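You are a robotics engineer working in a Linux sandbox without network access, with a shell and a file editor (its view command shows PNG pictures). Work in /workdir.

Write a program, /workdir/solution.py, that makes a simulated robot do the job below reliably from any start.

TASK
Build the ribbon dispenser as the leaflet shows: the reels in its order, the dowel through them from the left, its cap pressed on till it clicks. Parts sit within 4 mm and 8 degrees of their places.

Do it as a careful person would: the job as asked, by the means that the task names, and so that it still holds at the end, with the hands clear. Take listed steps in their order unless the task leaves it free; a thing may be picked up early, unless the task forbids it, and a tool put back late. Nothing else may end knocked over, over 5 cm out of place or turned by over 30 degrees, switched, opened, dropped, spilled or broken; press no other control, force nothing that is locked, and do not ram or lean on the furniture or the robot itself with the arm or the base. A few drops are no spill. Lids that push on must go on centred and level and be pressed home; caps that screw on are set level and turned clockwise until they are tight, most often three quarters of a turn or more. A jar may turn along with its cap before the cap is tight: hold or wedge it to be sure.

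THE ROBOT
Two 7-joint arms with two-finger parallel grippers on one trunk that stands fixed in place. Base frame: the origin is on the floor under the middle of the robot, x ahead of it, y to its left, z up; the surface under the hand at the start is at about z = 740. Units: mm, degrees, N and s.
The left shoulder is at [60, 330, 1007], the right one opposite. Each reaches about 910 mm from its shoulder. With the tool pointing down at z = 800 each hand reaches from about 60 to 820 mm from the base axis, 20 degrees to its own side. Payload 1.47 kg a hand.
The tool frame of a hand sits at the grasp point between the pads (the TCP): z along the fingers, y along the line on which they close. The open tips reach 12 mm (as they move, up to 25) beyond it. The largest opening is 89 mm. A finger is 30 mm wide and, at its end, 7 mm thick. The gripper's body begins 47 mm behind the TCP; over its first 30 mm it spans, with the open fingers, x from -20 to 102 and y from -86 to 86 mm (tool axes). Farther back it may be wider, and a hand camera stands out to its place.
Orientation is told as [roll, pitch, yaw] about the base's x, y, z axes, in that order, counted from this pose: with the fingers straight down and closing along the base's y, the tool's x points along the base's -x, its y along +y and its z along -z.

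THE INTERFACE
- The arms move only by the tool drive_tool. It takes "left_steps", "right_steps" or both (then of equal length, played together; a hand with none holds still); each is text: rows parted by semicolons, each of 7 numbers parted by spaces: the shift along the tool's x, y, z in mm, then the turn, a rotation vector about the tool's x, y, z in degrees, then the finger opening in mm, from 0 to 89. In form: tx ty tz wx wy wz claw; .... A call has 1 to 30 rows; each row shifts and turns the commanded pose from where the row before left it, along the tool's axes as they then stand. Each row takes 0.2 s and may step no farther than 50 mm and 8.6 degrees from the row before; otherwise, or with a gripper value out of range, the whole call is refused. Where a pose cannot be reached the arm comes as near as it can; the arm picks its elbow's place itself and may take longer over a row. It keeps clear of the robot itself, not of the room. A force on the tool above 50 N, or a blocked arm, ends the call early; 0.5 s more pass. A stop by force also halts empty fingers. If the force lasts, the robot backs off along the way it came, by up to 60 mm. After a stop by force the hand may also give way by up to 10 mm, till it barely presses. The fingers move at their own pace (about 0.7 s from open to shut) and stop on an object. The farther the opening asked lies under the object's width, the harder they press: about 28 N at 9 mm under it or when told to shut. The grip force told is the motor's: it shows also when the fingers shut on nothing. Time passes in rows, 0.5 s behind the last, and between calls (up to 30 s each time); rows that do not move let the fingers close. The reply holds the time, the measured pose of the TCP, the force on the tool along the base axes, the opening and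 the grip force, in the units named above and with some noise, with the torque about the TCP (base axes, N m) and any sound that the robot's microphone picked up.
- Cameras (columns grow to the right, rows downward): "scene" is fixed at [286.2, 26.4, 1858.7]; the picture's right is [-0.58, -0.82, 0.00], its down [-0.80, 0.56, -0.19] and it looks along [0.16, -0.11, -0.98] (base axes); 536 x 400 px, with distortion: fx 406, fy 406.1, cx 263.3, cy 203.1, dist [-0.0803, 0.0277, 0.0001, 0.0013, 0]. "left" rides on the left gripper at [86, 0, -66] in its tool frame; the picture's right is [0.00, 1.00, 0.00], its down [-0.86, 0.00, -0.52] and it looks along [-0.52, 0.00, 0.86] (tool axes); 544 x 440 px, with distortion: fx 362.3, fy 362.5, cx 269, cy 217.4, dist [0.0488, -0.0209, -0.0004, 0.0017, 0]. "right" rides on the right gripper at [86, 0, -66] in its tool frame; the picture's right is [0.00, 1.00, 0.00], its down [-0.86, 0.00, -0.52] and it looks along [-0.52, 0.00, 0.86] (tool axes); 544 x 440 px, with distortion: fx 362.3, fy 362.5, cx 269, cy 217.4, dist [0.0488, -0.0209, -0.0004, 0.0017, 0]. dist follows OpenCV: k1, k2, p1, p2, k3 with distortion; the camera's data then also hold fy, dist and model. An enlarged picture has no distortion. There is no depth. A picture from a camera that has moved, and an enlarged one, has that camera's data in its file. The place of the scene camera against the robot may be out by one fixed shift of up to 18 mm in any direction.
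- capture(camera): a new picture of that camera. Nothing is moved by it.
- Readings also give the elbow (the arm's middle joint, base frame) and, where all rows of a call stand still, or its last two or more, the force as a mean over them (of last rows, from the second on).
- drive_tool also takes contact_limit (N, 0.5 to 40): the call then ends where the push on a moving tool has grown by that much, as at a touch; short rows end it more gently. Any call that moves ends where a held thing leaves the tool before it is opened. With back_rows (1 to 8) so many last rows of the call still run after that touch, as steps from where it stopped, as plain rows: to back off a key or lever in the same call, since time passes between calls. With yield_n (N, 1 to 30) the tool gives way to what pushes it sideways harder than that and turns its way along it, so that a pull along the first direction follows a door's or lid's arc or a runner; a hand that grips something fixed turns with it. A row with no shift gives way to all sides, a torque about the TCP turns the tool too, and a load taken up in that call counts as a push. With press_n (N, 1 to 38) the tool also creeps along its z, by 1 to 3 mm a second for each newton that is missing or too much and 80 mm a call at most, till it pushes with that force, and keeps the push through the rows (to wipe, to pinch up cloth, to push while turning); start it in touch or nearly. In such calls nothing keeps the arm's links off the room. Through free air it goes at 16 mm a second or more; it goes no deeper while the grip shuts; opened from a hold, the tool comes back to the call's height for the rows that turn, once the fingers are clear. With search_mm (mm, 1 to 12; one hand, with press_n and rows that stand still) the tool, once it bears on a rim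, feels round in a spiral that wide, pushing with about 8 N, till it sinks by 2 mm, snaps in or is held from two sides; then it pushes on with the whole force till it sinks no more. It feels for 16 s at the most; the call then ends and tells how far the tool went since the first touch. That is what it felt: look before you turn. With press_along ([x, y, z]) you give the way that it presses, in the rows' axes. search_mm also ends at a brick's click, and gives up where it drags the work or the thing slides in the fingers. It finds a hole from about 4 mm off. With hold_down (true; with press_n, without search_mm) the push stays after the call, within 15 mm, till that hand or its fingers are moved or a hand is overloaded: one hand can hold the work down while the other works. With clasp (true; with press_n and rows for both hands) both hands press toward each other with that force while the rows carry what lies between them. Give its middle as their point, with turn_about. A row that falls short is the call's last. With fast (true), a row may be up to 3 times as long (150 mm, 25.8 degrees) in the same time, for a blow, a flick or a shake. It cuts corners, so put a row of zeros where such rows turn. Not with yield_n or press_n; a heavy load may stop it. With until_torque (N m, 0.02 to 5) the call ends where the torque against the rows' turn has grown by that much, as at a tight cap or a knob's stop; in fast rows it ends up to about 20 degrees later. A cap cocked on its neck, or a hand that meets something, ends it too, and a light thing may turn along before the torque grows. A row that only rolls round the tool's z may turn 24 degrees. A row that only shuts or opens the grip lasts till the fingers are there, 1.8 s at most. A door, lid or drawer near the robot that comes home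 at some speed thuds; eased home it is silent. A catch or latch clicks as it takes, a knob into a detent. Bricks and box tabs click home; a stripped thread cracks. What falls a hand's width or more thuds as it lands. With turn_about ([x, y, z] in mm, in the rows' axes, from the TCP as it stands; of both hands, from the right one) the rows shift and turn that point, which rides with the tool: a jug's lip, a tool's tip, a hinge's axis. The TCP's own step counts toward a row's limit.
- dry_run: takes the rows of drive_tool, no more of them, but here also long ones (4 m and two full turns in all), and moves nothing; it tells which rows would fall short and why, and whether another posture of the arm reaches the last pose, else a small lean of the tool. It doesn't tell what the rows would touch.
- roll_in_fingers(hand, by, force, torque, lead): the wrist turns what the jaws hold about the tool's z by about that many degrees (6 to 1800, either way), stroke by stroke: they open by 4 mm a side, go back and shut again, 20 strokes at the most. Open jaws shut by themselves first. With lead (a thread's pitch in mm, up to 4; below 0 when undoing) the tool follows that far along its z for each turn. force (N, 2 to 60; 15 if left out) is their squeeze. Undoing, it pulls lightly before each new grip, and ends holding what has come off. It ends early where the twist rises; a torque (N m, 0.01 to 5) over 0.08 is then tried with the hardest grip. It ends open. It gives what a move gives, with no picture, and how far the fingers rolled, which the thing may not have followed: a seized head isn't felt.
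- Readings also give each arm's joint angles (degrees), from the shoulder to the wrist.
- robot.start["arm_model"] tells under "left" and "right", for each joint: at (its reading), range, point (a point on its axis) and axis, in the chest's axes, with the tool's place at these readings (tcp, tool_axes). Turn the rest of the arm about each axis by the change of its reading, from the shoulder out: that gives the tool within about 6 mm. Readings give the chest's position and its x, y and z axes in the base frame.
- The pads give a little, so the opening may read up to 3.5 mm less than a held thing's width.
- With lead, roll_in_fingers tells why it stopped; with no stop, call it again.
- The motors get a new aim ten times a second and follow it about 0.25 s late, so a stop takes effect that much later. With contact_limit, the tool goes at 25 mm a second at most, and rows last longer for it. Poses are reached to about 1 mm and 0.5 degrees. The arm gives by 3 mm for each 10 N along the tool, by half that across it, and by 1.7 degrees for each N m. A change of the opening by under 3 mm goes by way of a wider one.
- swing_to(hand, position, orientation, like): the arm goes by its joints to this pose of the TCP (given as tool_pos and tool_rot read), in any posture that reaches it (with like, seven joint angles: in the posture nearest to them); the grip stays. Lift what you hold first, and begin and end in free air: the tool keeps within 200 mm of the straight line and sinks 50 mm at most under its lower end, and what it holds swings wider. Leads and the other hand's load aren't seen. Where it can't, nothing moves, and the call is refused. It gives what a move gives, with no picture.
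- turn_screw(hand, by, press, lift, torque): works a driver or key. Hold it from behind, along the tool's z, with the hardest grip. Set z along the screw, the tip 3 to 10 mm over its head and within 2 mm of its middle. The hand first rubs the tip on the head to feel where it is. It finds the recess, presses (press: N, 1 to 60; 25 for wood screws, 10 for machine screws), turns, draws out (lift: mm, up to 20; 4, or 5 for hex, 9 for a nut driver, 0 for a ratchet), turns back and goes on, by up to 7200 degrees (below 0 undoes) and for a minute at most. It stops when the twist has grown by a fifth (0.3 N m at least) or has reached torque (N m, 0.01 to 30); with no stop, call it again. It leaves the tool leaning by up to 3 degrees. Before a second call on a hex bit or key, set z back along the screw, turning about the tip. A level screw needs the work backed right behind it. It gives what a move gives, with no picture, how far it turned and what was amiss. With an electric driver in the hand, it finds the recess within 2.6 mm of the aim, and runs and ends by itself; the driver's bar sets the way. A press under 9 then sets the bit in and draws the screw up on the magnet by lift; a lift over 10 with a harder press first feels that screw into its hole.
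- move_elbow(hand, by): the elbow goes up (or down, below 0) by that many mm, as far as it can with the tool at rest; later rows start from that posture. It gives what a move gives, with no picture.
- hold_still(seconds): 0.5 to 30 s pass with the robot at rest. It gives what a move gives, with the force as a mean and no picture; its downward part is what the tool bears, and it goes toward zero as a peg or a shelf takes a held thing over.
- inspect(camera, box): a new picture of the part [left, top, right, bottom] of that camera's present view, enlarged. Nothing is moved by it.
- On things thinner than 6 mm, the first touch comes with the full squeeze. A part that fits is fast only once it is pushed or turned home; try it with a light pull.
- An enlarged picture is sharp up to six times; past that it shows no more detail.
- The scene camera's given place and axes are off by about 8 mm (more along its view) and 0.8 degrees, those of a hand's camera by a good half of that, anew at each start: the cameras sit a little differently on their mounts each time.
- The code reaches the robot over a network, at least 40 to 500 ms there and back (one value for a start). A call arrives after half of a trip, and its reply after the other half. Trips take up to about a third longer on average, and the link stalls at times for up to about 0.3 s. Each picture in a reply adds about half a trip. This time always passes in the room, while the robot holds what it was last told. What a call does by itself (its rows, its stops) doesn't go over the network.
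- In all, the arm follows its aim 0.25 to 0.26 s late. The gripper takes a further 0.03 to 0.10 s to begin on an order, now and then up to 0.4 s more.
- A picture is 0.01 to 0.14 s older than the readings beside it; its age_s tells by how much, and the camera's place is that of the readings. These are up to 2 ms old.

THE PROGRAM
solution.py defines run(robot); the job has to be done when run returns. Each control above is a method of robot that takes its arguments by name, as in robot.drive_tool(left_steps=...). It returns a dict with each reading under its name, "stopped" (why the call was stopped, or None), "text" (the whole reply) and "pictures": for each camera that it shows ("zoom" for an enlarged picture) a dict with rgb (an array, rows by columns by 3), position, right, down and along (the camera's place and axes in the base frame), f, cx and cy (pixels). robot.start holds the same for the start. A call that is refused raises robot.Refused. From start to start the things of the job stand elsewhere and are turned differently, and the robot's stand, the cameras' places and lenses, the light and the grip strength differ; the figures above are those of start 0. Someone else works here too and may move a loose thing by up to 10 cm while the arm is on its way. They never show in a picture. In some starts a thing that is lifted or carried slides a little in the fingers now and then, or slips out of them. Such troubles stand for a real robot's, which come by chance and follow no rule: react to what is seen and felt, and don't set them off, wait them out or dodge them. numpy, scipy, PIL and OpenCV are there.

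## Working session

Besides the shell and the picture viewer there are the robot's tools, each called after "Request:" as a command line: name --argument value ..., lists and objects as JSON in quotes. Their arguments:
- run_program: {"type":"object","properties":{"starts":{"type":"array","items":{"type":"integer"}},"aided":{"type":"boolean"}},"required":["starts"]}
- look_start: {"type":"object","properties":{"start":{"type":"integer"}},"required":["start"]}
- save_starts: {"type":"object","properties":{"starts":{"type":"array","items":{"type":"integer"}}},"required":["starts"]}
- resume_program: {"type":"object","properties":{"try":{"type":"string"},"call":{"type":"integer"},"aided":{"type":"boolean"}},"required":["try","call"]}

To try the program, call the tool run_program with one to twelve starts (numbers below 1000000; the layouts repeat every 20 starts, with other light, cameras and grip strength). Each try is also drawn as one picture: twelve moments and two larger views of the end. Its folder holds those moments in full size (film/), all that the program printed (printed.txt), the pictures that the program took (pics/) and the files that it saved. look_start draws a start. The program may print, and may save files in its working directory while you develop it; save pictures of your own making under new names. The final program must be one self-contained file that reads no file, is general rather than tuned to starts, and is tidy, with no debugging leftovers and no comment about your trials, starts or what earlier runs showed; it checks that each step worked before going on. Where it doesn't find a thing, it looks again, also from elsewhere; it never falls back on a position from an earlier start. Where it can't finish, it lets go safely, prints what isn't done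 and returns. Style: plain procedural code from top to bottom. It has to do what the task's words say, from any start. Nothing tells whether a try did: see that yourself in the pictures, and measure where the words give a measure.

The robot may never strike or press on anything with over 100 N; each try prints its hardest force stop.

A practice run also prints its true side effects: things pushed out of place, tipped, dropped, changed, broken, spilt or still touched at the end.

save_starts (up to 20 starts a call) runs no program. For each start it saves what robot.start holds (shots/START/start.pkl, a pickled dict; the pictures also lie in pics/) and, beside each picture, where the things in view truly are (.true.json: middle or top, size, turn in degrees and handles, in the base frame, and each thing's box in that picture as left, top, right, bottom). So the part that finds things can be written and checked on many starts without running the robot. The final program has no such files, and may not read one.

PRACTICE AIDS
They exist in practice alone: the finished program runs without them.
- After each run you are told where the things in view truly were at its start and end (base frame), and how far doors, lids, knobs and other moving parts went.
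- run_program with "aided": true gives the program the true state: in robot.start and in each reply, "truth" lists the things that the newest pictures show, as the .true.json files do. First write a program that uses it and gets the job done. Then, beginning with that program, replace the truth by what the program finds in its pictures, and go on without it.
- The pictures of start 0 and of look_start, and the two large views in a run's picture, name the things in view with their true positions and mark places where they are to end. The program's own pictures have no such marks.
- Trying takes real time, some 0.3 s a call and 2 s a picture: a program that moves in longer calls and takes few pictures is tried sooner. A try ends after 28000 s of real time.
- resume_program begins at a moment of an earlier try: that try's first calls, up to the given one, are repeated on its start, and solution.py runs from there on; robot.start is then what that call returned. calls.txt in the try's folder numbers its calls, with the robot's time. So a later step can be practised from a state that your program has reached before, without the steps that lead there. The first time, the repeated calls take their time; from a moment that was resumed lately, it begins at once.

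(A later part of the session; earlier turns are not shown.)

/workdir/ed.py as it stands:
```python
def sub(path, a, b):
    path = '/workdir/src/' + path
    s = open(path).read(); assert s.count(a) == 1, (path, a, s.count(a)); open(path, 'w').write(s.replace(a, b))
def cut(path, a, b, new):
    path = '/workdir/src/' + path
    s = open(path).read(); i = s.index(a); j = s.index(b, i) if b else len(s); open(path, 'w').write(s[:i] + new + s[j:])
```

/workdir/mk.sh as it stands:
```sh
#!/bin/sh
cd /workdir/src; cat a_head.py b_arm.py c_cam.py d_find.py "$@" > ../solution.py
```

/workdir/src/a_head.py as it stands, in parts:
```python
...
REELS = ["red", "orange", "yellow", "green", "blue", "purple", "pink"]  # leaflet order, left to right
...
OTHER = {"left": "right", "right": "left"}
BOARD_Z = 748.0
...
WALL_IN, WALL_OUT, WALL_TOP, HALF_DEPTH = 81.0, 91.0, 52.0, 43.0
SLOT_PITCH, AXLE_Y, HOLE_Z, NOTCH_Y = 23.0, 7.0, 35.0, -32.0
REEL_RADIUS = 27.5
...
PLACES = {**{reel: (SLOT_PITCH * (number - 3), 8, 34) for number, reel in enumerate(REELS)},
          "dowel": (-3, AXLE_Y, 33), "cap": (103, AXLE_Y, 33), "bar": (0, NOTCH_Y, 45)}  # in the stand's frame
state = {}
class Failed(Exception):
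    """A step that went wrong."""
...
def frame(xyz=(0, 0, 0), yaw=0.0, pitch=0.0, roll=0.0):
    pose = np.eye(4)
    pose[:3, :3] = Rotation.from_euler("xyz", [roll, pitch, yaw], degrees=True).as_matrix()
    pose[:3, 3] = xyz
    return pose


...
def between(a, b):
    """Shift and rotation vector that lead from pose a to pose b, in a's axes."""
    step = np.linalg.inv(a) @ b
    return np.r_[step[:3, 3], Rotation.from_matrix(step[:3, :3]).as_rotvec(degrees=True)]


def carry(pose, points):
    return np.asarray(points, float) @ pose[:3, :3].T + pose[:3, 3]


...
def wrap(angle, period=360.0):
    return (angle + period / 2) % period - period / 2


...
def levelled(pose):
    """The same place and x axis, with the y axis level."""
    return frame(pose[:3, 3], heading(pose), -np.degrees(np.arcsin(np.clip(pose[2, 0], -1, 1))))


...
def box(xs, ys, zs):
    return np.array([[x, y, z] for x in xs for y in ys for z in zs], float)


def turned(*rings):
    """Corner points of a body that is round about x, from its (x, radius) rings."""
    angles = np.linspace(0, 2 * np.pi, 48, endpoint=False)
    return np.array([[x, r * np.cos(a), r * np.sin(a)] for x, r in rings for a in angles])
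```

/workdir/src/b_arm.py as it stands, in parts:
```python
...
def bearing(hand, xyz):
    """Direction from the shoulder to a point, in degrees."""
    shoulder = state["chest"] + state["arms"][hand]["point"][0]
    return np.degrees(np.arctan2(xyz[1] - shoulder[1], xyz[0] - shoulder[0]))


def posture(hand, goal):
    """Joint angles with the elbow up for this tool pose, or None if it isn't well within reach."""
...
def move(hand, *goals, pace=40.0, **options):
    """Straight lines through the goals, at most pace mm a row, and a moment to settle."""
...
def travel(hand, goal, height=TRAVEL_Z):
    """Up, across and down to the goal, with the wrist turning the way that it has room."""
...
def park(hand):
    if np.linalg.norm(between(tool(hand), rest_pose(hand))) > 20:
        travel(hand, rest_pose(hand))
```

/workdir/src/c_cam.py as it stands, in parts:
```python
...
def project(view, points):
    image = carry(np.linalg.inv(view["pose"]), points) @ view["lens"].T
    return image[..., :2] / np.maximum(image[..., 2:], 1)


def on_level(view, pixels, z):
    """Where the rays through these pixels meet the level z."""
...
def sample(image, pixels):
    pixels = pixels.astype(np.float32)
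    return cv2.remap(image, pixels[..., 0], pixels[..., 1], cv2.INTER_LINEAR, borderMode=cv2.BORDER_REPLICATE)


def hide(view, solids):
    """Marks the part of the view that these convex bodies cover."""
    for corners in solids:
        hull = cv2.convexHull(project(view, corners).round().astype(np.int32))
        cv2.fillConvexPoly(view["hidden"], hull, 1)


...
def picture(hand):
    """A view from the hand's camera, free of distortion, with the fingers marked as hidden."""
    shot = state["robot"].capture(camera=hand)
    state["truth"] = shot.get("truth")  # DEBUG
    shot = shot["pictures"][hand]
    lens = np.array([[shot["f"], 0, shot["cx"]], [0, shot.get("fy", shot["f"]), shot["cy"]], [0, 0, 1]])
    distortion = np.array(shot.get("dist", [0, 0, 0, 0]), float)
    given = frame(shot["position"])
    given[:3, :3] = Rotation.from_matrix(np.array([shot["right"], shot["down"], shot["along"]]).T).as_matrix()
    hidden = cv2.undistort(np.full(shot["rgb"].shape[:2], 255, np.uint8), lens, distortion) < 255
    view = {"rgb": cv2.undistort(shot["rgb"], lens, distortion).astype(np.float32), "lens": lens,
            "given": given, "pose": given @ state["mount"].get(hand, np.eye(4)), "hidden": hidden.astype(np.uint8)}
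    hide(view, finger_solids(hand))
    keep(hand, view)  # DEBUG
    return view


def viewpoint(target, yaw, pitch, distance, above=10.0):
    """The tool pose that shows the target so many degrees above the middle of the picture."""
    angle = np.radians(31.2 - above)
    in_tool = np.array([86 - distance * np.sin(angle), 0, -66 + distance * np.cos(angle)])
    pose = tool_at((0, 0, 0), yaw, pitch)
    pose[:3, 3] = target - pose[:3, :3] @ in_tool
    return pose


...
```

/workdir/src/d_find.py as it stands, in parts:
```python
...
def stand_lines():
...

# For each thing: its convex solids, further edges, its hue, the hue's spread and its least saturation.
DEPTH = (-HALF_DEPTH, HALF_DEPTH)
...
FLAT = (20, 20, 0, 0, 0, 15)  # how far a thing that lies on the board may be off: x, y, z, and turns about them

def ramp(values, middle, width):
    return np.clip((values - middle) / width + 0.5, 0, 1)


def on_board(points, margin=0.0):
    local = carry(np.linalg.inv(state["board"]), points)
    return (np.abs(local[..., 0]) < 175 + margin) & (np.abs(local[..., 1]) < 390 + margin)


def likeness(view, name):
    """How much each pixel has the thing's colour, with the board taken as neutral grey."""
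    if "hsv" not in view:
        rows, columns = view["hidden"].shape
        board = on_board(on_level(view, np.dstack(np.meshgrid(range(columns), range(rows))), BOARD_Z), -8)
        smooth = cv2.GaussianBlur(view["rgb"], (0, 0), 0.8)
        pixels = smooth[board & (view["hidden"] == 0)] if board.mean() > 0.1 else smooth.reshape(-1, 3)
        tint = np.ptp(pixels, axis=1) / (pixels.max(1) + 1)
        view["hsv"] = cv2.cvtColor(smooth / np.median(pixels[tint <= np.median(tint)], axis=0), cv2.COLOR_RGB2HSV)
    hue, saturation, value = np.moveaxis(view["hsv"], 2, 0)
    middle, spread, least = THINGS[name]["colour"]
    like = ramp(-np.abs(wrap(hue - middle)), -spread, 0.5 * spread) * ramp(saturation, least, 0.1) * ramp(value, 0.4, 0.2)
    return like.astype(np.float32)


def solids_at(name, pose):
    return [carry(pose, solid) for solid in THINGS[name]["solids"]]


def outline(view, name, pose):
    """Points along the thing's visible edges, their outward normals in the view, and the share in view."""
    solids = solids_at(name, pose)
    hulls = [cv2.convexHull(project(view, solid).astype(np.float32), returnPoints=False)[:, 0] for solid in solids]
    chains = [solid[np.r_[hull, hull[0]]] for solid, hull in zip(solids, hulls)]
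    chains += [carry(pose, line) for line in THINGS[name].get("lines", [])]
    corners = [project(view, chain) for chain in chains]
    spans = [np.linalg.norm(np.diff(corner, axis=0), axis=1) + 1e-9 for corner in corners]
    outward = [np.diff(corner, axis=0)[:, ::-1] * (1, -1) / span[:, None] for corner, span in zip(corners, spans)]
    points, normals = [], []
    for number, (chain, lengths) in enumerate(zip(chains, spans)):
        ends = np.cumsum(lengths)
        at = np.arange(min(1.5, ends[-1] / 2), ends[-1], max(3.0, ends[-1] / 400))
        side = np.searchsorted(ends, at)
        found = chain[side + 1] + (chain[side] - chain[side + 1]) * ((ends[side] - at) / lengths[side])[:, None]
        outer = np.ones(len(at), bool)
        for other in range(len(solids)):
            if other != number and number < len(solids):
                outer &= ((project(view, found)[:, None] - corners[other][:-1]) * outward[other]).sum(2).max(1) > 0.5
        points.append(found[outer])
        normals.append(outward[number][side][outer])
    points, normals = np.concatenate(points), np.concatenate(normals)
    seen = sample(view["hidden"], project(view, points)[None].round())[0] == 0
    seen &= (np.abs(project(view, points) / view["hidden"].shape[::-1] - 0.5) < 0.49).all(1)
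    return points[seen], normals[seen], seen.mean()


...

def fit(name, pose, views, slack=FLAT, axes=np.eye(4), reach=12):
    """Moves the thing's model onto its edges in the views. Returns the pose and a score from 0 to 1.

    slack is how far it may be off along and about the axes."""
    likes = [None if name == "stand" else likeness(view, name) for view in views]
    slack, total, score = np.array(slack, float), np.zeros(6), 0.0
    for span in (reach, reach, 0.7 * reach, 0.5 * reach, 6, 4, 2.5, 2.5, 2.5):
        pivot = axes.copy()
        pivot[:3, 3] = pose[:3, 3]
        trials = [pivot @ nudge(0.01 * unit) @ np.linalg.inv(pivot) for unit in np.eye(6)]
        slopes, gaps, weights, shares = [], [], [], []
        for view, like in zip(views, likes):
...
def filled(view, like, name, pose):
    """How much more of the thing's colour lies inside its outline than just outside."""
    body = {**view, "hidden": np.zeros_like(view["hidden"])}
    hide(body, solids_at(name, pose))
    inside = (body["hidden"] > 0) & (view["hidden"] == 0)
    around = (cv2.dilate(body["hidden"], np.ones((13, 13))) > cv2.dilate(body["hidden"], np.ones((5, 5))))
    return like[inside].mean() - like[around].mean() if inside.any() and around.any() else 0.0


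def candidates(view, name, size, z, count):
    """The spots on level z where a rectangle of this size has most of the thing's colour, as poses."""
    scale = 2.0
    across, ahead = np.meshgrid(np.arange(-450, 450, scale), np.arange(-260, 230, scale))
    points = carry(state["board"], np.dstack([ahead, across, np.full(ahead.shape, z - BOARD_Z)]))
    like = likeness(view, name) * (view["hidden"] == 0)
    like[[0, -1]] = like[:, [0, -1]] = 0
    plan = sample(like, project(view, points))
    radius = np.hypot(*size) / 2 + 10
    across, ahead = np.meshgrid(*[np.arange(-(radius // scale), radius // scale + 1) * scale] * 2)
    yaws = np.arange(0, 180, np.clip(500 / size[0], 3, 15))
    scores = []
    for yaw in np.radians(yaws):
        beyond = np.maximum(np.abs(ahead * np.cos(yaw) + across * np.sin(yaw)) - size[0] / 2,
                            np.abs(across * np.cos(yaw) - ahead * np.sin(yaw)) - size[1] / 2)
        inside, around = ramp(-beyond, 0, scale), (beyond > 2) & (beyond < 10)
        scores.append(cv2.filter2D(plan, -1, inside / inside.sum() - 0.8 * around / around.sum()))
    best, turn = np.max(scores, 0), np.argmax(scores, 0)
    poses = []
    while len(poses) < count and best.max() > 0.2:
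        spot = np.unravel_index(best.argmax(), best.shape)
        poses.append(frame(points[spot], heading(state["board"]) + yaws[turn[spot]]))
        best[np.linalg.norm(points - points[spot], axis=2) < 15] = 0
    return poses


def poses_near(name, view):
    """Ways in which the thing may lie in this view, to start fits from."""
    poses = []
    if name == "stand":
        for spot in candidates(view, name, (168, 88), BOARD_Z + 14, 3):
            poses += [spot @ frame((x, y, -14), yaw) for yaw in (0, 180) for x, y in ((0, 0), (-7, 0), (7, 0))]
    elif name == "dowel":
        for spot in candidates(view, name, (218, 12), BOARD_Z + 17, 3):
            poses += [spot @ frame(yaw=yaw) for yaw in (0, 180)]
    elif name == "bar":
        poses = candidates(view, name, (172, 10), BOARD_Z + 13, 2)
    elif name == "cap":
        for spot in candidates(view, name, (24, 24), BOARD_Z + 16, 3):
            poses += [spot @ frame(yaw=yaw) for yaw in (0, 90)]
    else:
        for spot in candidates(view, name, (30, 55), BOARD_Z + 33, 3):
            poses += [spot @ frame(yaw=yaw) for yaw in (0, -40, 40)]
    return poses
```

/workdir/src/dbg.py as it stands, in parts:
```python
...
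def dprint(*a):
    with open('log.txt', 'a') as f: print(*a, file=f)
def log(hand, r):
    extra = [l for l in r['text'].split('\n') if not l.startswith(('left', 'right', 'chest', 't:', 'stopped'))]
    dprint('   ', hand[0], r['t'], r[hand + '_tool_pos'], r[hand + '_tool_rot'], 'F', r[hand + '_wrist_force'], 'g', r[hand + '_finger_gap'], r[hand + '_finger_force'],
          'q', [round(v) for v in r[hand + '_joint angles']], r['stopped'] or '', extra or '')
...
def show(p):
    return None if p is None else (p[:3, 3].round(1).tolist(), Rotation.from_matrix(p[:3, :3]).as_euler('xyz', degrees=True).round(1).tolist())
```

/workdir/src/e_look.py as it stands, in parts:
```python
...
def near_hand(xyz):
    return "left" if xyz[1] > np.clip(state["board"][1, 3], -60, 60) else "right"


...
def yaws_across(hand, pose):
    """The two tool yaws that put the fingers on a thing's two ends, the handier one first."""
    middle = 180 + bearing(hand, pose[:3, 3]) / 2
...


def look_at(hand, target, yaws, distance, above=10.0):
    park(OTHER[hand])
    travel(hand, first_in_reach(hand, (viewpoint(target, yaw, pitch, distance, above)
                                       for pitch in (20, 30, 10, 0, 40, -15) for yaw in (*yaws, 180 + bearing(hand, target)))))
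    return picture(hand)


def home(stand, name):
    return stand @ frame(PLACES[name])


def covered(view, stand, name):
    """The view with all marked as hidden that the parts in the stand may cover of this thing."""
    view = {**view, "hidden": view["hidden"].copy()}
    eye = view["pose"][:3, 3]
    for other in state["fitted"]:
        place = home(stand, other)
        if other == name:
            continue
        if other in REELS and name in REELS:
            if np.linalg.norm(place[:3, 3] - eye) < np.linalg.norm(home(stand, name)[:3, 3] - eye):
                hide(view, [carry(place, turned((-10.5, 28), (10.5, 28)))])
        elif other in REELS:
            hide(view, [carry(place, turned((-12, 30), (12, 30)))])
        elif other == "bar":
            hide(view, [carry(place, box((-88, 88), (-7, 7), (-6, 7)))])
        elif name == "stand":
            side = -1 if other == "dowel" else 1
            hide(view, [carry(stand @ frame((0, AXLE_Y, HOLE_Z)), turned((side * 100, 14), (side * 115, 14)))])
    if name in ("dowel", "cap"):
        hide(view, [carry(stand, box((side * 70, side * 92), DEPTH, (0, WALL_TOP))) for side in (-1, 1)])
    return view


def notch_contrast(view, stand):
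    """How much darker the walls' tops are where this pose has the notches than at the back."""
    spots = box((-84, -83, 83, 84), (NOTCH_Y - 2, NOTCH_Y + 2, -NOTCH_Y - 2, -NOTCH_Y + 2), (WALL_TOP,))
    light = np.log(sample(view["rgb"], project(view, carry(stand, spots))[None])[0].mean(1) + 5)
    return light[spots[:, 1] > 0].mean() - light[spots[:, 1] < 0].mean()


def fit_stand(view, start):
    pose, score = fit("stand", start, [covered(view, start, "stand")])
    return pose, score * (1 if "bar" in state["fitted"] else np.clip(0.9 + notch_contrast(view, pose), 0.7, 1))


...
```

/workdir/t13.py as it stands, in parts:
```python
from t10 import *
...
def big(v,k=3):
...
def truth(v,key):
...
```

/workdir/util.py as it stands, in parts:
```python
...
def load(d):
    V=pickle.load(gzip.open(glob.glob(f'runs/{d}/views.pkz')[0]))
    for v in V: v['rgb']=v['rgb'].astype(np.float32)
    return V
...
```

View /workdir/pics/a.png

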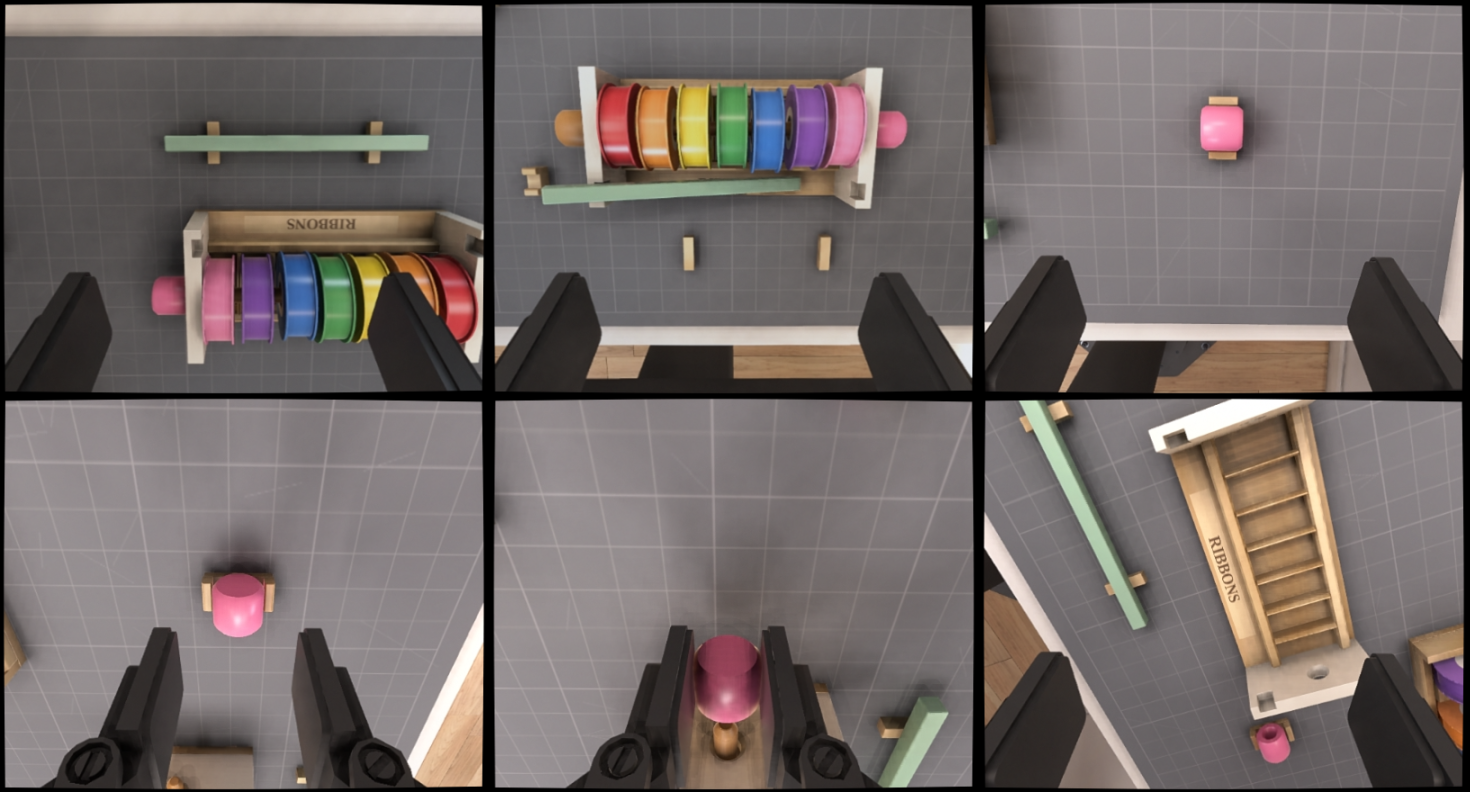

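```bash
cd /workdir && python3 - <<'E'
import glob,re
for d in sorted(glob.glob('runs/01[12]_start*')):
    L=open(d+'/log.txt').read().split('\n');out=[]
    for i,l in enumerate(L):
        if l.startswith('above'):
            v=[float(x) for x in re.findall(r'-?\d+\.\d*',l)]
            st='stopped' in L[i-1]
            out.append(f"{-v[2]:.1f}{'*' if st else ''}({v[1]:.1f})")
    print(d[5:],' '.join(out))
E
grep -h "^held" runs/012_start{7,13,6}/log.txt | cut -c1-70 | head -40
```

```text
011_start0 3.7*(1.4) 3.7*(0.8) -0.3(-1.2) 0.1(0.4) 0.7(0.6) -0.2(0.6) -0.1(-0.5) 0.1(0.0) -0.3(0.6)
011_start2 -1.1(0.6) 4.7*(0.6) -0.2(-0.2) -0.0(0.8) -0.2(-1.7) -0.0(1.6) 1.5(-0.5) -0.3(0.1)
011_start5 -0.6(0.1) -0.8(0.1) 0.3(0.6) 0.2(0.4) 1.0(0.3) -0.8(0.3) -0.2(0.6)
012_start1 0.1(0.1) -0.9(-0.1)
012_start10 0.5(-0.4) -0.0(0.3) -0.3(0.6) -0.3(0.0) 0.2(0.1) -0.3(0.4) 1.0(0.3)
012_start11 0.1(0.4) -0.3(-0.2) -0.7(-1.2) -0.3(-0.4) -0.6(0.1) -0.1(0.2) -0.2(-0.1)
012_start12 -0.6(-0.3) 0.4(-0.1) -0.4(0.7) -0.8(1.4) 1.1(-0.4) -0.1(0.7) 0.1(-0.3)
012_start13 -0.3(0.2) 0.6(0.6) 0.2(-0.2) -0.2(-0.5) 3.3*(-1.2) 0.9(-0.2) 2.5*(-0.2) 0.5(0.7) 0.7(1.2)
012_start3 1.1(0.4) -0.9(0.0) 0.9(-0.9) -0.3(-0.5) -1.3(0.1) -0.7*(0.4)
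012_start4 0.2(0.4) -0.0(-0.1) 0.1(-0.1) -0.0(0.0) -0.2(-0.0) -0.3(0.0) 3.8*(-0.9) 0.4(0.4)
012_start6 0.3(0.4) 1.8(0.6) 0.1(0.4) -0.3(-0.1) -0.0(-0.9) -0.2(-0.4) 3.0*(-1.9) -0.5(-0.8)
012_start7 1.9*(1.6) -1.2(0.1) 0.6(-1.5) 1.6(-1.1) 0.1(-0.5) 0.5(0.2) 0.9(-0.7) -0.1(1.0)
012_start9 -0.8(-0.2) 0.1(-0.8) -0.0(-0.1) -0.4(0.1) 0.5(-0.0) 0.3(-0.1) -0.2(0.3)
held red 0.98 [-0.1 -0.6  0.2 -0.   0.   0. ]
held red 0.56 [-0.6  0.1  0.6  0.   0.  -0. ]
held orange 0.94 [-0.3  0.3  1.2 -0.   0.  -0. ]
held yellow 0.98 [-0.1 -0.5  0.  -0.   0.   0. ]
held green 0.96 [-0.2 -0.3 -1.3  0.   0.   0. ]
held blue 0.96 [-1.3  0.2  2.  -0.   0.   0. ]
held purple 0.97 [-0.3  0.2  0.8  0.   0.  -0. ]
held pink 0.75 [ 0.6 -0.4 -0.6  0.  -0.   0. ]
held dowel 0.9 [-1.1 -0.7  0.2 -0.   0.3 -0.4]
held cap 0.98 [-0.2  0.1  0.7 -0.   0.1  0. ]
held cap 0.89 [ 0.8 -0.  -0.8  0.  -0.2 -0. ]
held bar 0.95 [ 0.3 -0.3  6.5  0.   3.8 -0. ]
held bar 0.86 [ 0.7  0.2  1.9  0.   2.2 -0. ]
held red 1.0 [-2.9  0.5  5.7  0.  -0.  -0. ]
held orange 0.97 [ 0.7 -0.6 -1.3  0.  -0.   0. ]
held yellow 0.97 [ 0.3  0.3 -0.2  0.  -0.  -0. ]
held green 0.91 [-0.6  0.4  1.1 -0.  -0.   0. ]
held blue 0.97 [ 0.1 -0.8  1.1  0.   0.   0. ]
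held blue 1.0 [-0.2  0.3 -0.1 -0.  -0.  -0. ]
held purple 0.99 [-1.  -0.5  0.3 -0.   0.   0. ]
held purple 0.99 [-0.3 -0.   0.6  0.  -0.  -0. ]
held pink 0.98 [ 0.3  0.4 -0.5  0.  -0.   0. ]
held dowel 0.99 [ 0.8  1.  -0.5  0.  -0.5 -0.4]
held cap 0.96 [-0.7 -0.2  0.4  0.  -0.3  0. ]
held cap 0.96 [-0.2  0.2 -0.9  0.  -0.   0. ]
held bar 0.66 [ 5.  -0.4  1.2  0.  -2.2  0. ]
held red 0.99 [ 0.1  0.2 -1.   0.   0.   0. ]
held orange 1.0 [-1.   0.1  2.3 -0.   0.   0. ]
held yellow 0.99 [-0.4  0.1  0.2  0.   0.  -0. ]
held green 0.97 [-0.3  0.2  0.6  0.   0.  -0. ]
held blue 0.99 [ 0.1  0.2 -1.   0.   0.   0. ]
held purple 0.97 [-0.5  0.4 -0.3 -0.  -0.  -0. ]
held pink 0.93 [-0.   0.2 -0.3 -0.   0.   0. ]
held pink 0.96 [-0.1  0.   0.   0.  -0.   0. ]
held dowel 0.98 [-0.1 -0.8 -0.3  0.   0.1  0.4]
held cap 0.84 [-0.4  0.1  0.  -0.  -0.3  0. ]
held cap 0.94 [ 0.6  0.1 -0.  -0.   0.   0. ]
held bar 0.73 [-1.6  0.   1.1 -0.  -3.1 -0. ]
```

```bash
cd /workdir && cp -r src src_012 && cat > p1.py <<'E'
from ed import *
sub('c_cam.py','''"hidden": hidden.astype(np.uint8)}''','''"hidden": hidden.astype(np.uint8),
            "colours": []}''')
sub('c_cam.py','''def viewpoint(target, yaw, pitch, distance, above=10.0):
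    """The tool pose that shows the target so many degrees above the middle of the picture."""
    angle = np.radians(31.2 - above)
''','''def viewpoint(target, yaw, pitch, distance):
    """The tool pose that shows the target a little above the middle of the picture, clear of the fingers."""
    angle = np.radians(21.2)
''')
cut('d_find.py','# For each thing:','def ramp','''# For each thing: its convex solids, further edges, its colour (hue, the hue's spread, least saturation)
# and marks, which are points near its ends that must show that colour.
DEPTH = (-HALF_DEPTH, HALF_DEPTH)
HEAD = turned((-109, 10), (-107, 12), (-91, 12), (-89, 10))
THINGS = {
    "stand": {"solids": [box((-WALL_OUT, -WALL_IN), DEPTH, (0, WALL_TOP)), box((WALL_IN, WALL_OUT), DEPTH, (0, WALL_TOP)),
                         box((-WALL_IN, WALL_IN), DEPTH, (0, 8))], "lines": stand_lines()},
    "dowel": {"solids": [HEAD, turned((-89, 5), (104, 5), (109, 2.5))], "marks": [(-99, -8, 0), (-99, 8, 0), (100, 0, 0)]},
    "head": {"solids": [HEAD]},
    "cap": {"solids": [turned((-11, 10), (-9, 12), (9, 12), (11, 10))]},
    "bar": {"solids": [np.vstack([box(*((np.eye(3)[k] + (85, 4, 4))[:, None] * (-1, 1))) for k in range(3)])],
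            "marks": [(-80, 0, 4), (80, 0, 4)]},
    **{reel: {"solids": [turned((x - 0.75, REEL_RADIUS), (x + 0.75, REEL_RADIUS)) for x in (-8.25, 8.25)]
              + [turned((-7.5, 25.4), (7.5, 25.4))]} for reel in REELS},
}
COLOURS = {"stand": (0, 1e4, 0.2), "dowel": (35, 22, 0.25), "head": (35, 22, 0.25), "cap": (334, 17, 0.2),
           "bar": (138, 35, 0.11), "red": (358, 11, 0.4), "orange": (26, 11, 0.56), "yellow": (52, 10, 0.42),
           "green": (126, 30, 0.29), "blue": (216, 22, 0.3), "purple": (275, 22, 0.25), "pink": (330, 17, 0.17)}


''')
sub('d_find.py','''# For each thing: its convex solids, further edges, its colour (hue, the hue's spread, least saturation)
# and marks, which are points near its ends that must show that colour.
''','''# For each thing: its convex solids, further edges, and marks near its ends that must show its colour.
''')
sub('d_find.py','COLOURS = {"stand"','''# Hue, the hue's spread and the least saturation.
COLOURS = {"stand"''')
cut('d_find.py','    if "hsv" not in view:','def solids_at','''    if not view["colours"]:
        rows, columns = view["hidden"].shape
        board = on_board(on_level(view, np.dstack(np.meshgrid(range(columns), range(rows))), BOARD_Z), -8)
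        smooth = cv2.GaussianBlur(view["rgb"], (0, 0), 0.8)
        pixels = smooth[board & (view["hidden"] == 0)] if board.mean() > 0.1 else smooth.reshape(-1, 3)
        tint = np.ptp(pixels, axis=1) / (pixels.max(1) + 1)
        grey = np.median(pixels[tint <= np.median(tint)], axis=0)
        for image in (smooth, smooth * (1 + 0.22 * ramp(smooth, 246, 10))):  # a clipped channel may really be brighter
            view["colours"].append(cv2.cvtColor(image / grey, cv2.COLOR_RGB2HSV))
    hue, saturation, value = np.moveaxis(view["colours"], 3, 0)
    middle, spread, least = COLOURS[name]
    like = ramp(-np.abs(wrap(hue - middle)), -spread, 0.5 * spread) * ramp(saturation, least, 0.1) * ramp(value, 0.4, 0.2)
    return like.max(0).astype(np.float32)


''')
sub('d_find.py','''    seen = sample(view["hidden"], project(view, points)[None].round())[0] == 0
    seen &= (np.abs(project(view, points) / view["hidden"].shape[::-1] - 0.5) < 0.49).all(1)
''','''    seen = in_sight(view, points)
''')
sub('d_find.py','''def outline(view''','''def in_sight(view, points):
    pixels = project(view, points)
    inside = (np.abs(pixels / view["hidden"].shape[::-1] - 0.5) < 0.49).all(1)
    return inside & (sample(view["hidden"], pixels[None].round())[0] == 0)


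def outline(view''')
sub('d_find.py','def fit(name, pose, views, slack=FLAT, axes=np.eye(4), reach=12):','def fit(name, pose, views, slack, axes, reach):')
sub('d_find.py','''    slack is how far it may be off along and about the axes."""''','''    slack is how far it may be off along and about the axes, reach how many pixels the edges may be off."""''')
cut('d_find.py','''    """How much more of the thing's colour lies''','def candidates','''    """How much more of the thing's colour lies inside its outline, and at its marks, than just outside."""
    body = {**view, "hidden": np.zeros_like(view["hidden"])}
    hide(body, solids_at(name, pose))
    inside = (body["hidden"] > 0) & (view["hidden"] == 0)
    around = (cv2.dilate(body["hidden"], np.ones((13, 13))) > cv2.dilate(body["hidden"], np.ones((5, 5))))
    if not inside.any() or not around.any():
        return 0.0
    shares = [like[inside].mean()]
    if "marks" in THINGS[name]:
        marks = carry(pose, THINGS[name]["marks"])
        shares += list(sample(cv2.dilate(like, np.ones((3, 3))), project(view, marks)[None])[0][in_sight(view, marks)])
    return min(shares) - like[around].mean()


''')
cut('d_find.py','def poses_near',None,'''def poses_near(name, view, anyhow):
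    """Ways in which the thing may lie in this view, to start fits from: as it was laid out, or anyhow."""
    if name == "stand":
        return [spot @ frame((x, 0, -14), yaw) for spot in candidates(view, name, (168, 88), 14, 3)
                for yaw in (0, 180) for x in (0, -7, 7)]
    size, height, yaws = {"dowel": ((218, 12), 15, (0, 180)), "bar": ((172, 10), 10, (0,)),
                          "cap": ((24, 24), 14, (0, 90))}.get(name, ((30, 55), 31, (0, -40, 40)))
    poses = [spot @ frame(yaw=yaw) for level in ((height, height + 25, height + 50) if anyhow else (height,))
             for spot in candidates(view, name, size, level, 2 if anyhow else 3) for yaw in yaws]
    if anyhow and name == "cap":
        poses += [spot @ frame(pitch=90) for spot in candidates(view, name, size, height, 2)]
    if anyhow and name in REELS:
        for level in (12, 40, 70):
            for spot in candidates(view, name, (50, 50), level, 1):
                poses += [spot @ frame(pitch=90)] + [spot @ frame(yaw=yaw, pitch=48) for yaw in range(0, 360, 60)]
    return poses
''')
sub('d_find.py','''def candidates(view, name, size, z, count):
    """The spots on level z where a rectangle of this size has most of the thing's colour, as poses."""''','''def candidates(view, name, size, height, count):
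    """The spots at this height where a rectangle of this size has most of the thing's colour, as poses."""''')
sub('d_find.py','np.full(ahead.shape, z - BOARD_Z)','np.full(ahead.shape, height)')

cut('e_look.py','def look_at','def home','''def look_at(hand, target, yaws, distance, count):
    """So many views of the target from above, each at another slant."""
    park(OTHER[hand])
    for yaw in (*yaws, 180 + bearing(hand, target)):
        poses = [viewpoint(target, yaw, pitch, distance) for pitch in (20, 0, 38, -18)]
        poses = [pose for pose in poses if posture(hand, pose) is not None][:count]
        if len(poses) == count:
            views = []
            for pose in reversed(poses):
                move(hand, pose) if views else travel(hand, pose)
                views.insert(0, picture(hand))
            return views
    raise Failed(f"the {hand} arm can't reach a place to look from")


''')
cut('e_look.py','def covered','def notch_contrast','''def covered(view, stand, name, others):
    """The view with all marked as hidden that these other parts in the stand may cover of this thing."""
    view = {**view, "hidden": view["hidden"].copy()}
    eye = view["pose"][:3, 3]
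    for other in set(others) - {name}:
        place = home(stand, other)
        if other in REELS and name in REELS:
            if np.linalg.norm(place[:3, 3] - eye) < np.linalg.norm(home(stand, name)[:3, 3] - eye):
                hide(view, [carry(place, turned((-10.5, 28), (10.5, 28)))])
        elif other in REELS:
            hide(view, [carry(place, turned((-12, 30), (12, 30)))])
        elif other == "bar":
            hide(view, [carry(place, box((-88, 88), (-7, 7), (-6, 7)))])
        elif name == "stand":
            side = -1 if other == "dowel" else 1
            hide(view, [carry(stand @ frame((0, AXLE_Y, HOLE_Z)), turned((side * 100, 14), (side * 115, 14)))])
    if name in ("dowel", "cap") and others:
        hide(view, [carry(stand, box((side * 70, side * 92), DEPTH, (0, WALL_TOP))) for side in (-1, 1)])
    return view


''')
cut('e_look.py','def fit_stand',None,'''def fit_stand(views, start):
    masked = [covered(view, start, "stand", state["fitted"]) for view in views]
    pose, score = fit("stand", start, masked, (20, 20, 0, 0, 0, 15), np.eye(4), 12)
    return pose, score * (1 if "bar" in state["fitted"] else np.clip(0.9 + notch_contrast(views[0], pose), 0.7, 1))


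def find(name, views, hint=None):
    """The thing's likeliest pose in these views and a score, which is 0 if it isn't there.

    The hint is tried first, then the ways in which such things are laid out, then any other."""
    alike = [other for other in state["fitted"] if name not in ("stand", *REELS)
             and abs(wrap(COLOURS[name][0] - COLOURS[other][0])) < COLOURS[name][1] + COLOURS[other][1]]
    views = [covered(view, state["seen"]["stand"], name, alike) if alike else view for view in views]
    best = (None, 0.0)
    for stage in ("hint", "laid out", "anyhow")[hint is None:2 if name == "stand" else 3]:
        for start in [hint] if stage == "hint" else poses_near(name, views[0], stage == "anyhow"):
            result = fit_stand(views, start) if name == "stand" else fit(name, start, views, (20, 20, 8, 8, 8, 15), np.eye(4), 18)
            best = max(best, result, key=lambda found: found[1])
        if best[1] > 0.85:
            break
    dprint("find", name, stage, round(float(best[1]), 2), show(best[0]))  # DEBUG
    return best[0], best[1] * (best[1] > (0.7 if name == "stand" else 0.55))


def survey():
    """Notes the rough poses of all things that three views over the board show."""
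    views = []
    for y in (-230, 0, 230):
        target = carry(state["board"], (30, y, 0))
        views += look_at(near_hand(target), target, [180], 400, 1)
    for name in ("stand", *PLACES):
        pose, score = max((find(name, [view]) for view in views), key=lambda result: result[1])
        if score:
            state["seen"][name] = pose


def search(name, hand):
    """Looks over the board part by part until the thing is seen; notes its rough pose."""
    likely = state["seen"].get(name, state["board"])[:3, 3]
    for x, distance in ((30, 390), (-90, 300), (110, 300)):
        targets = carry(state["board"], [(x, y, 0) for y in (0, 230, -230)])
        for target in sorted(targets, key=lambda spot: np.linalg.norm(spot - likely)):
            if hand in (None, near_hand(target)) or abs(target[1] - state["board"][1, 3]) < 50:
                pose, score = find(name, look_at(hand or near_hand(target), target, [180], distance, 1))
                if score:
                    state["seen"][name] = pose
                    return
    raise Failed(f"the {name} was not found")


def locate(name, hand=None):
    """Takes two close looks at the thing from above. Returns the hand that looked, the pose and the views."""
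    distance = {"stand": 235, "dowel": 240, "bar": 220}.get(name, 190)
    if name not in state["seen"]:
        search(name, hand)
    for _ in range(5):
        hint = state["seen"][name]
        looker = hand or near_hand(hint[:3, 3])
        target = hint[:3, 3] + (0, 0, 26 if name == "stand" else 0)
        views = look_at(looker, target, yaws_across(looker, hint), distance, 2)
        pose, score = find(name, views, hint)
        if not score:
            search(name, hand)
            continue
        state["seen"][name] = pose = levelled(pose)
        if np.linalg.norm(pose[:3, 3] - hint[:3, 3]) < 20:
            return looker, pose, views
    raise Failed(f"the {name} could not be located")


def seated(name, stand, views):
    """Whether the views show this part at its place in the stand."""
    place = home(stand, name)
    slack = (3, 3, 3, 0, 3, 3) if name in REELS or name == "bar" else (4, 2, 0, 0, 0, 0)
    views = [covered(view, stand, name, state["fitted"]) for view in views]
    pose, score = fit("head" if name == "dowel" else name, place, views, slack, stand, 10)
    off = between(place, pose)
    dprint("seated", name, round(float(score), 2), off.round(1))  # DEBUG
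    if score > 0.5:
        state["seen"][name] = pose
    return score > 0.5 and np.abs(off[:3]).max() < 4 and np.linalg.norm(off[3:]) < (2 if name == "bar" else 7.5)
''')
E
python3 p1.py && ./mk.sh e_look.py dbg.py && sed -i "s/for v in V: v\['rgb'\]=v\['rgb'\].astype(np.float32)/for v in V: v['rgb']=v['rgb'].astype(np.float32); v['colours']=[]/" util.py && cat > t17.py <<'E'
from t13 import *
import re,glob,collections
names=s.REELS
C=collections.defaultdict(list)
for d in sorted(glob.glob('runs/01[12]_start*')):
    V=load(d[5:]);b=truth(V[-1],'board') or truth(V[9],'board')
    s.state.update(board=s.frame(b['centre'][:2]+[748]),seen={},fitted=[])
    for k,v in enumerate(V[2:],2):
        L=None
        for n in names:
            t=truth(v,n+' satin')
            if not t or t['tilt']<85: continue
            c=np.array(t['centre'])
            eye=v['pose'][:3,3]-c
            if abs(eye[1])>0.35*np.linalg.norm(eye): continue
            P=c+np.array([[x,y,0] for x in (-14,-7,0,7,14) for y in (-2,2)])
            if not s.in_sight(v,P).all(): continue
            L=L or {m:s.likeness(v,m) for m in names}
            for m in names: C[n,m].append((s.sample(L[m],s.project(v,P)[None]).mean(),d[5:],k))
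for n in names:
    own=sorted(C[n,n]); print(n,len(own),[round(float(np.percentile([x[0] for x in own],p)),2) for p in (2,5,10,50)],own[:2][0][1:],'|',[(m,round(float(np.percentile([x[0] for x in C[n,m]],97)),2)) for m in names if m!=n and np.percentile([x[0] for x in C[n,m]],97)>0.1])
E
python3 t17.py
```

```text
red 338 [0.8, 0.85, 0.89, 1.0] ('012_start1', 22) | []
orange 307 [0.3, 0.43, 0.53, 0.78] ('012_start11', 57) | []
yellow 262 [0.22, 0.42, 0.59, 0.84] ('012_start12', 37) | [('orange', 0.19)]
green 252 [0.0, 0.0, 0.8, 0.92] ('011_start2', 61) | []
blue 224 [0.8, 0.87, 0.91, 1.0] ('012_start10', 34) | []
purple 188 [0.8, 0.81, 0.86, 0.98] ('012_start10', 8) | []
pink 191 [0.63, 0.75, 0.87, 0.99] ('012_start7', 28) | [('red', 0.45)]
```

```bash
cd /workdir && cat > t18.py <<'E'
from t13 import *
import re,glob,collections
C=collections.defaultdict(list)
for d in sorted(glob.glob('runs/01[12]_start*')):
    V=load(d[5:]);b=truth(V[-1],'board') or truth(V[9],'board')
    s.state.update(board=s.frame(b['centre'][:2]+[748]),seen={},fitted=[])
    for k,v in enumerate(V[2:],2):
        for n in ('red','orange','yellow','pink','dowel','bar','cap','green'):
            t=truth(v,{'dowel':'long dowel','bar':'guide bar','cap':'dowel cap'}.get(n,n+' satin'))
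            if not t: continue
            c=np.array(t['centre']); eye=v['pose'][:3,3]-c
            if n in s.REELS:
                if abs(eye[1])>0.35*np.linalg.norm(eye) or abs(c[2]-781)>2: continue
                P=c+np.array([[x,y,0] for x in (-20,-14,-7,0,7,14,20) for y in (-2,2)])
            elif n=='cap':
                if c[2]>770: continue
                P=c+np.array([[x,y,0] for x in (-6,0,6) for y in (-5,0,5)])
            else:
                if c[2]>770: continue
                P=c+np.array([[0,y,0] for y in (-70,-30,-20,0,20,30,70)])
            if not s.in_sight(v,P).all(): continue
            s.likeness(v,n) if not v['colours'] else 0
            px=s.project(v,P)[None]
            for a,b2,rgb in zip(s.sample(v['colours'][0],px)[0],s.sample(v['colours'][1],px)[0],s.sample(v['rgb'],px)[0]):
                C[n].append((s.wrap(a[0]),a[1],s.wrap(b2[0]),b2[1],rgb.max()>=246,d[10:]+v['hand'][0]))
for n,L in C.items():
    A=np.array([x[:5] for x in L],float)
    for nm,m in (('free',A[:,4]==0),('clip',A[:,4]==1)):
        if m.sum()>10: print(n,nm,m.sum(),'hue',np.percentile(A[m,0],(3,20,50,80,97)).round(),'sat',np.percentile(A[m,1],(3,20,50,80,97)).round(2),*(('hue2',np.percentile(A[m,2],(3,50,97)).round(),'sat2',np.percentile(A[m,3],(3,50,97)).round(2)) if nm=='clip' else ()))
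    if n in('orange','pink','dowel','bar'):
        print('   ',' '.join(f"{k[5:]}:{np.median([x[0] for x in L if x[5]==k]):.0f}/{np.median([x[1] for x in L if x[5]==k]):.2f}" for k in sorted({x[5] for x in L})))
E
python3 t18.py
```

```text
dowel free 292 hue [30. 30. 32. 32. 34.] sat [0.44 0.5  0.53 0.55 0.57]
dowel clip 58 hue [32. 33. 37. 42. 52.] sat [0.31 0.39 0.45 0.49 0.53] hue2 [22. 25. 31.] sat2 [0.44 0.54 0.59]
    l:32/0.52 0l:32/0.52 1l:33/0.52 2l:32/0.52 3l:32/0.54 l:36/0.46 l:32/0.52 l:31/0.53 l:32/0.54 l:31/0.54 l:32/0.48 l:32/0.51 l:32/0.52 r:34/0.47
bar free 1721 hue [112. 118. 122. 125. 131.] sat [0.15 0.16 0.17 0.17 0.18]
bar clip 85 hue [ 46. 104. 120. 122. 135.] sat [0.03 0.04 0.12 0.16 0.17] hue2 [ 47. 120. 153.] sat2 [0.04 0.26 0.31]
    l:123/0.17 r:123/0.17 0l:124/0.17 0r:122/0.16 1l:122/0.17 1r:122/0.16 2l:124/0.17 2r:123/0.16 3l:116/0.17 3r:116/0.17 l:119/0.15 r:115/0.10 l:122/0.17 r:122/0.17 l:125/0.17 r:127/0.17 l:120/0.17 r:120/0.16 l:125/0.17 r:123/0.16 l:130/0.17 r:126/0.17 l:119/0.16 r:120/0.16 l:120/0.16 r:125/0.17
cap free 833 hue [-22. -18. -17. -16. -14.] sat [0.38 0.46 0.49 0.51 0.53]
cap clip 238 hue [-36. -24. -20. -18. -16.] sat [0.24 0.34 0.41 0.46 0.49] hue2 [-19. -14. -11.] sat2 [0.36 0.51 0.57]
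orange free 1737 hue [24. 27. 28. 30. 36.] sat [0.32 0.6  0.71 0.77 0.79]
orange clip 2365 hue [27. 29. 32. 37. 53.] sat [0.14 0.46 0.6  0.69 0.76] hue2 [18. 24. 34.] sat2 [0.28 0.67 0.8 ]
    l:30/0.61 r:31/0.63 0l:31/0.58 0r:31/0.62 1l:35/0.52 1r:35/0.53 2l:32/0.64 2r:32/0.65 3l:30/0.64 3r:30/0.63 l:35/0.63 r:32/0.68 l:29/0.69 r:29/0.71 l:27/0.70 r:28/0.67 l:29/0.68 r:30/0.67 l:27/0.70 r:27/0.73 l:34/0.63 r:29/0.69 l:31/0.59 r:31/0.62 l:32/0.61 r:33/0.61
red free 3668 hue [-68.  -2.  -1.   2.  76.] sat [0.47 0.61 0.69 0.74 0.85]
red clip 826 hue [-46.  -2.  -1.   1.  61.] sat [0.18 0.44 0.59 0.68 0.72] hue2 [-46.  -1.  45.] sat2 [0.32 0.66 0.76]
yellow free 1598 hue [45. 48. 49. 53. 63.] sat [0.33 0.6  0.75 0.79 0.82]
yellow clip 1888 hue [49. 52. 56. 62. 73.] sat [0.15 0.44 0.61 0.71 0.78] hue2 [37. 42. 68.] sat2 [0.29 0.68 0.82]
pink free 1830 hue [-29. -24. -21. -18. -14.] sat [0.28 0.37 0.41 0.44 0.46]
pink clip 592 hue [-38. -25. -22. -19. -15.] sat [0.19 0.29 0.36 0.41 0.43] hue2 [-20. -14. -10.] sat2 [0.3  0.47 0.53]
    l:-19/0.41 r:-24/0.37 0l:-21/0.39 0r:-24/0.37 1l:-21/0.39 1r:-25/0.34 2l:-21/0.41 2r:-23/0.38 3l:-19/0.41 3r:-19/0.39 l:-19/0.42 l:-20/0.43 r:-20/0.41 l:-25/0.36 l:-19/0.42 r:-20/0.40 l:-19/0.44 r:-19/0.42 l:-19/0.41 r:-22/0.40 l:-20/0.41 r:-21/0.38 l:-19/0.42 r:-24/0.37
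green free 3284 hue [106. 118. 121. 125. 131.] sat [0.17 0.36 0.45 0.48 0.5 ]
green clip 34 hue [ 96. 100. 103. 111. 115.] sat [0.1  0.13 0.21 0.27 0.28] hue2 [ 96. 110. 116.] sat2 [0.24 0.35 0.4 ]
```

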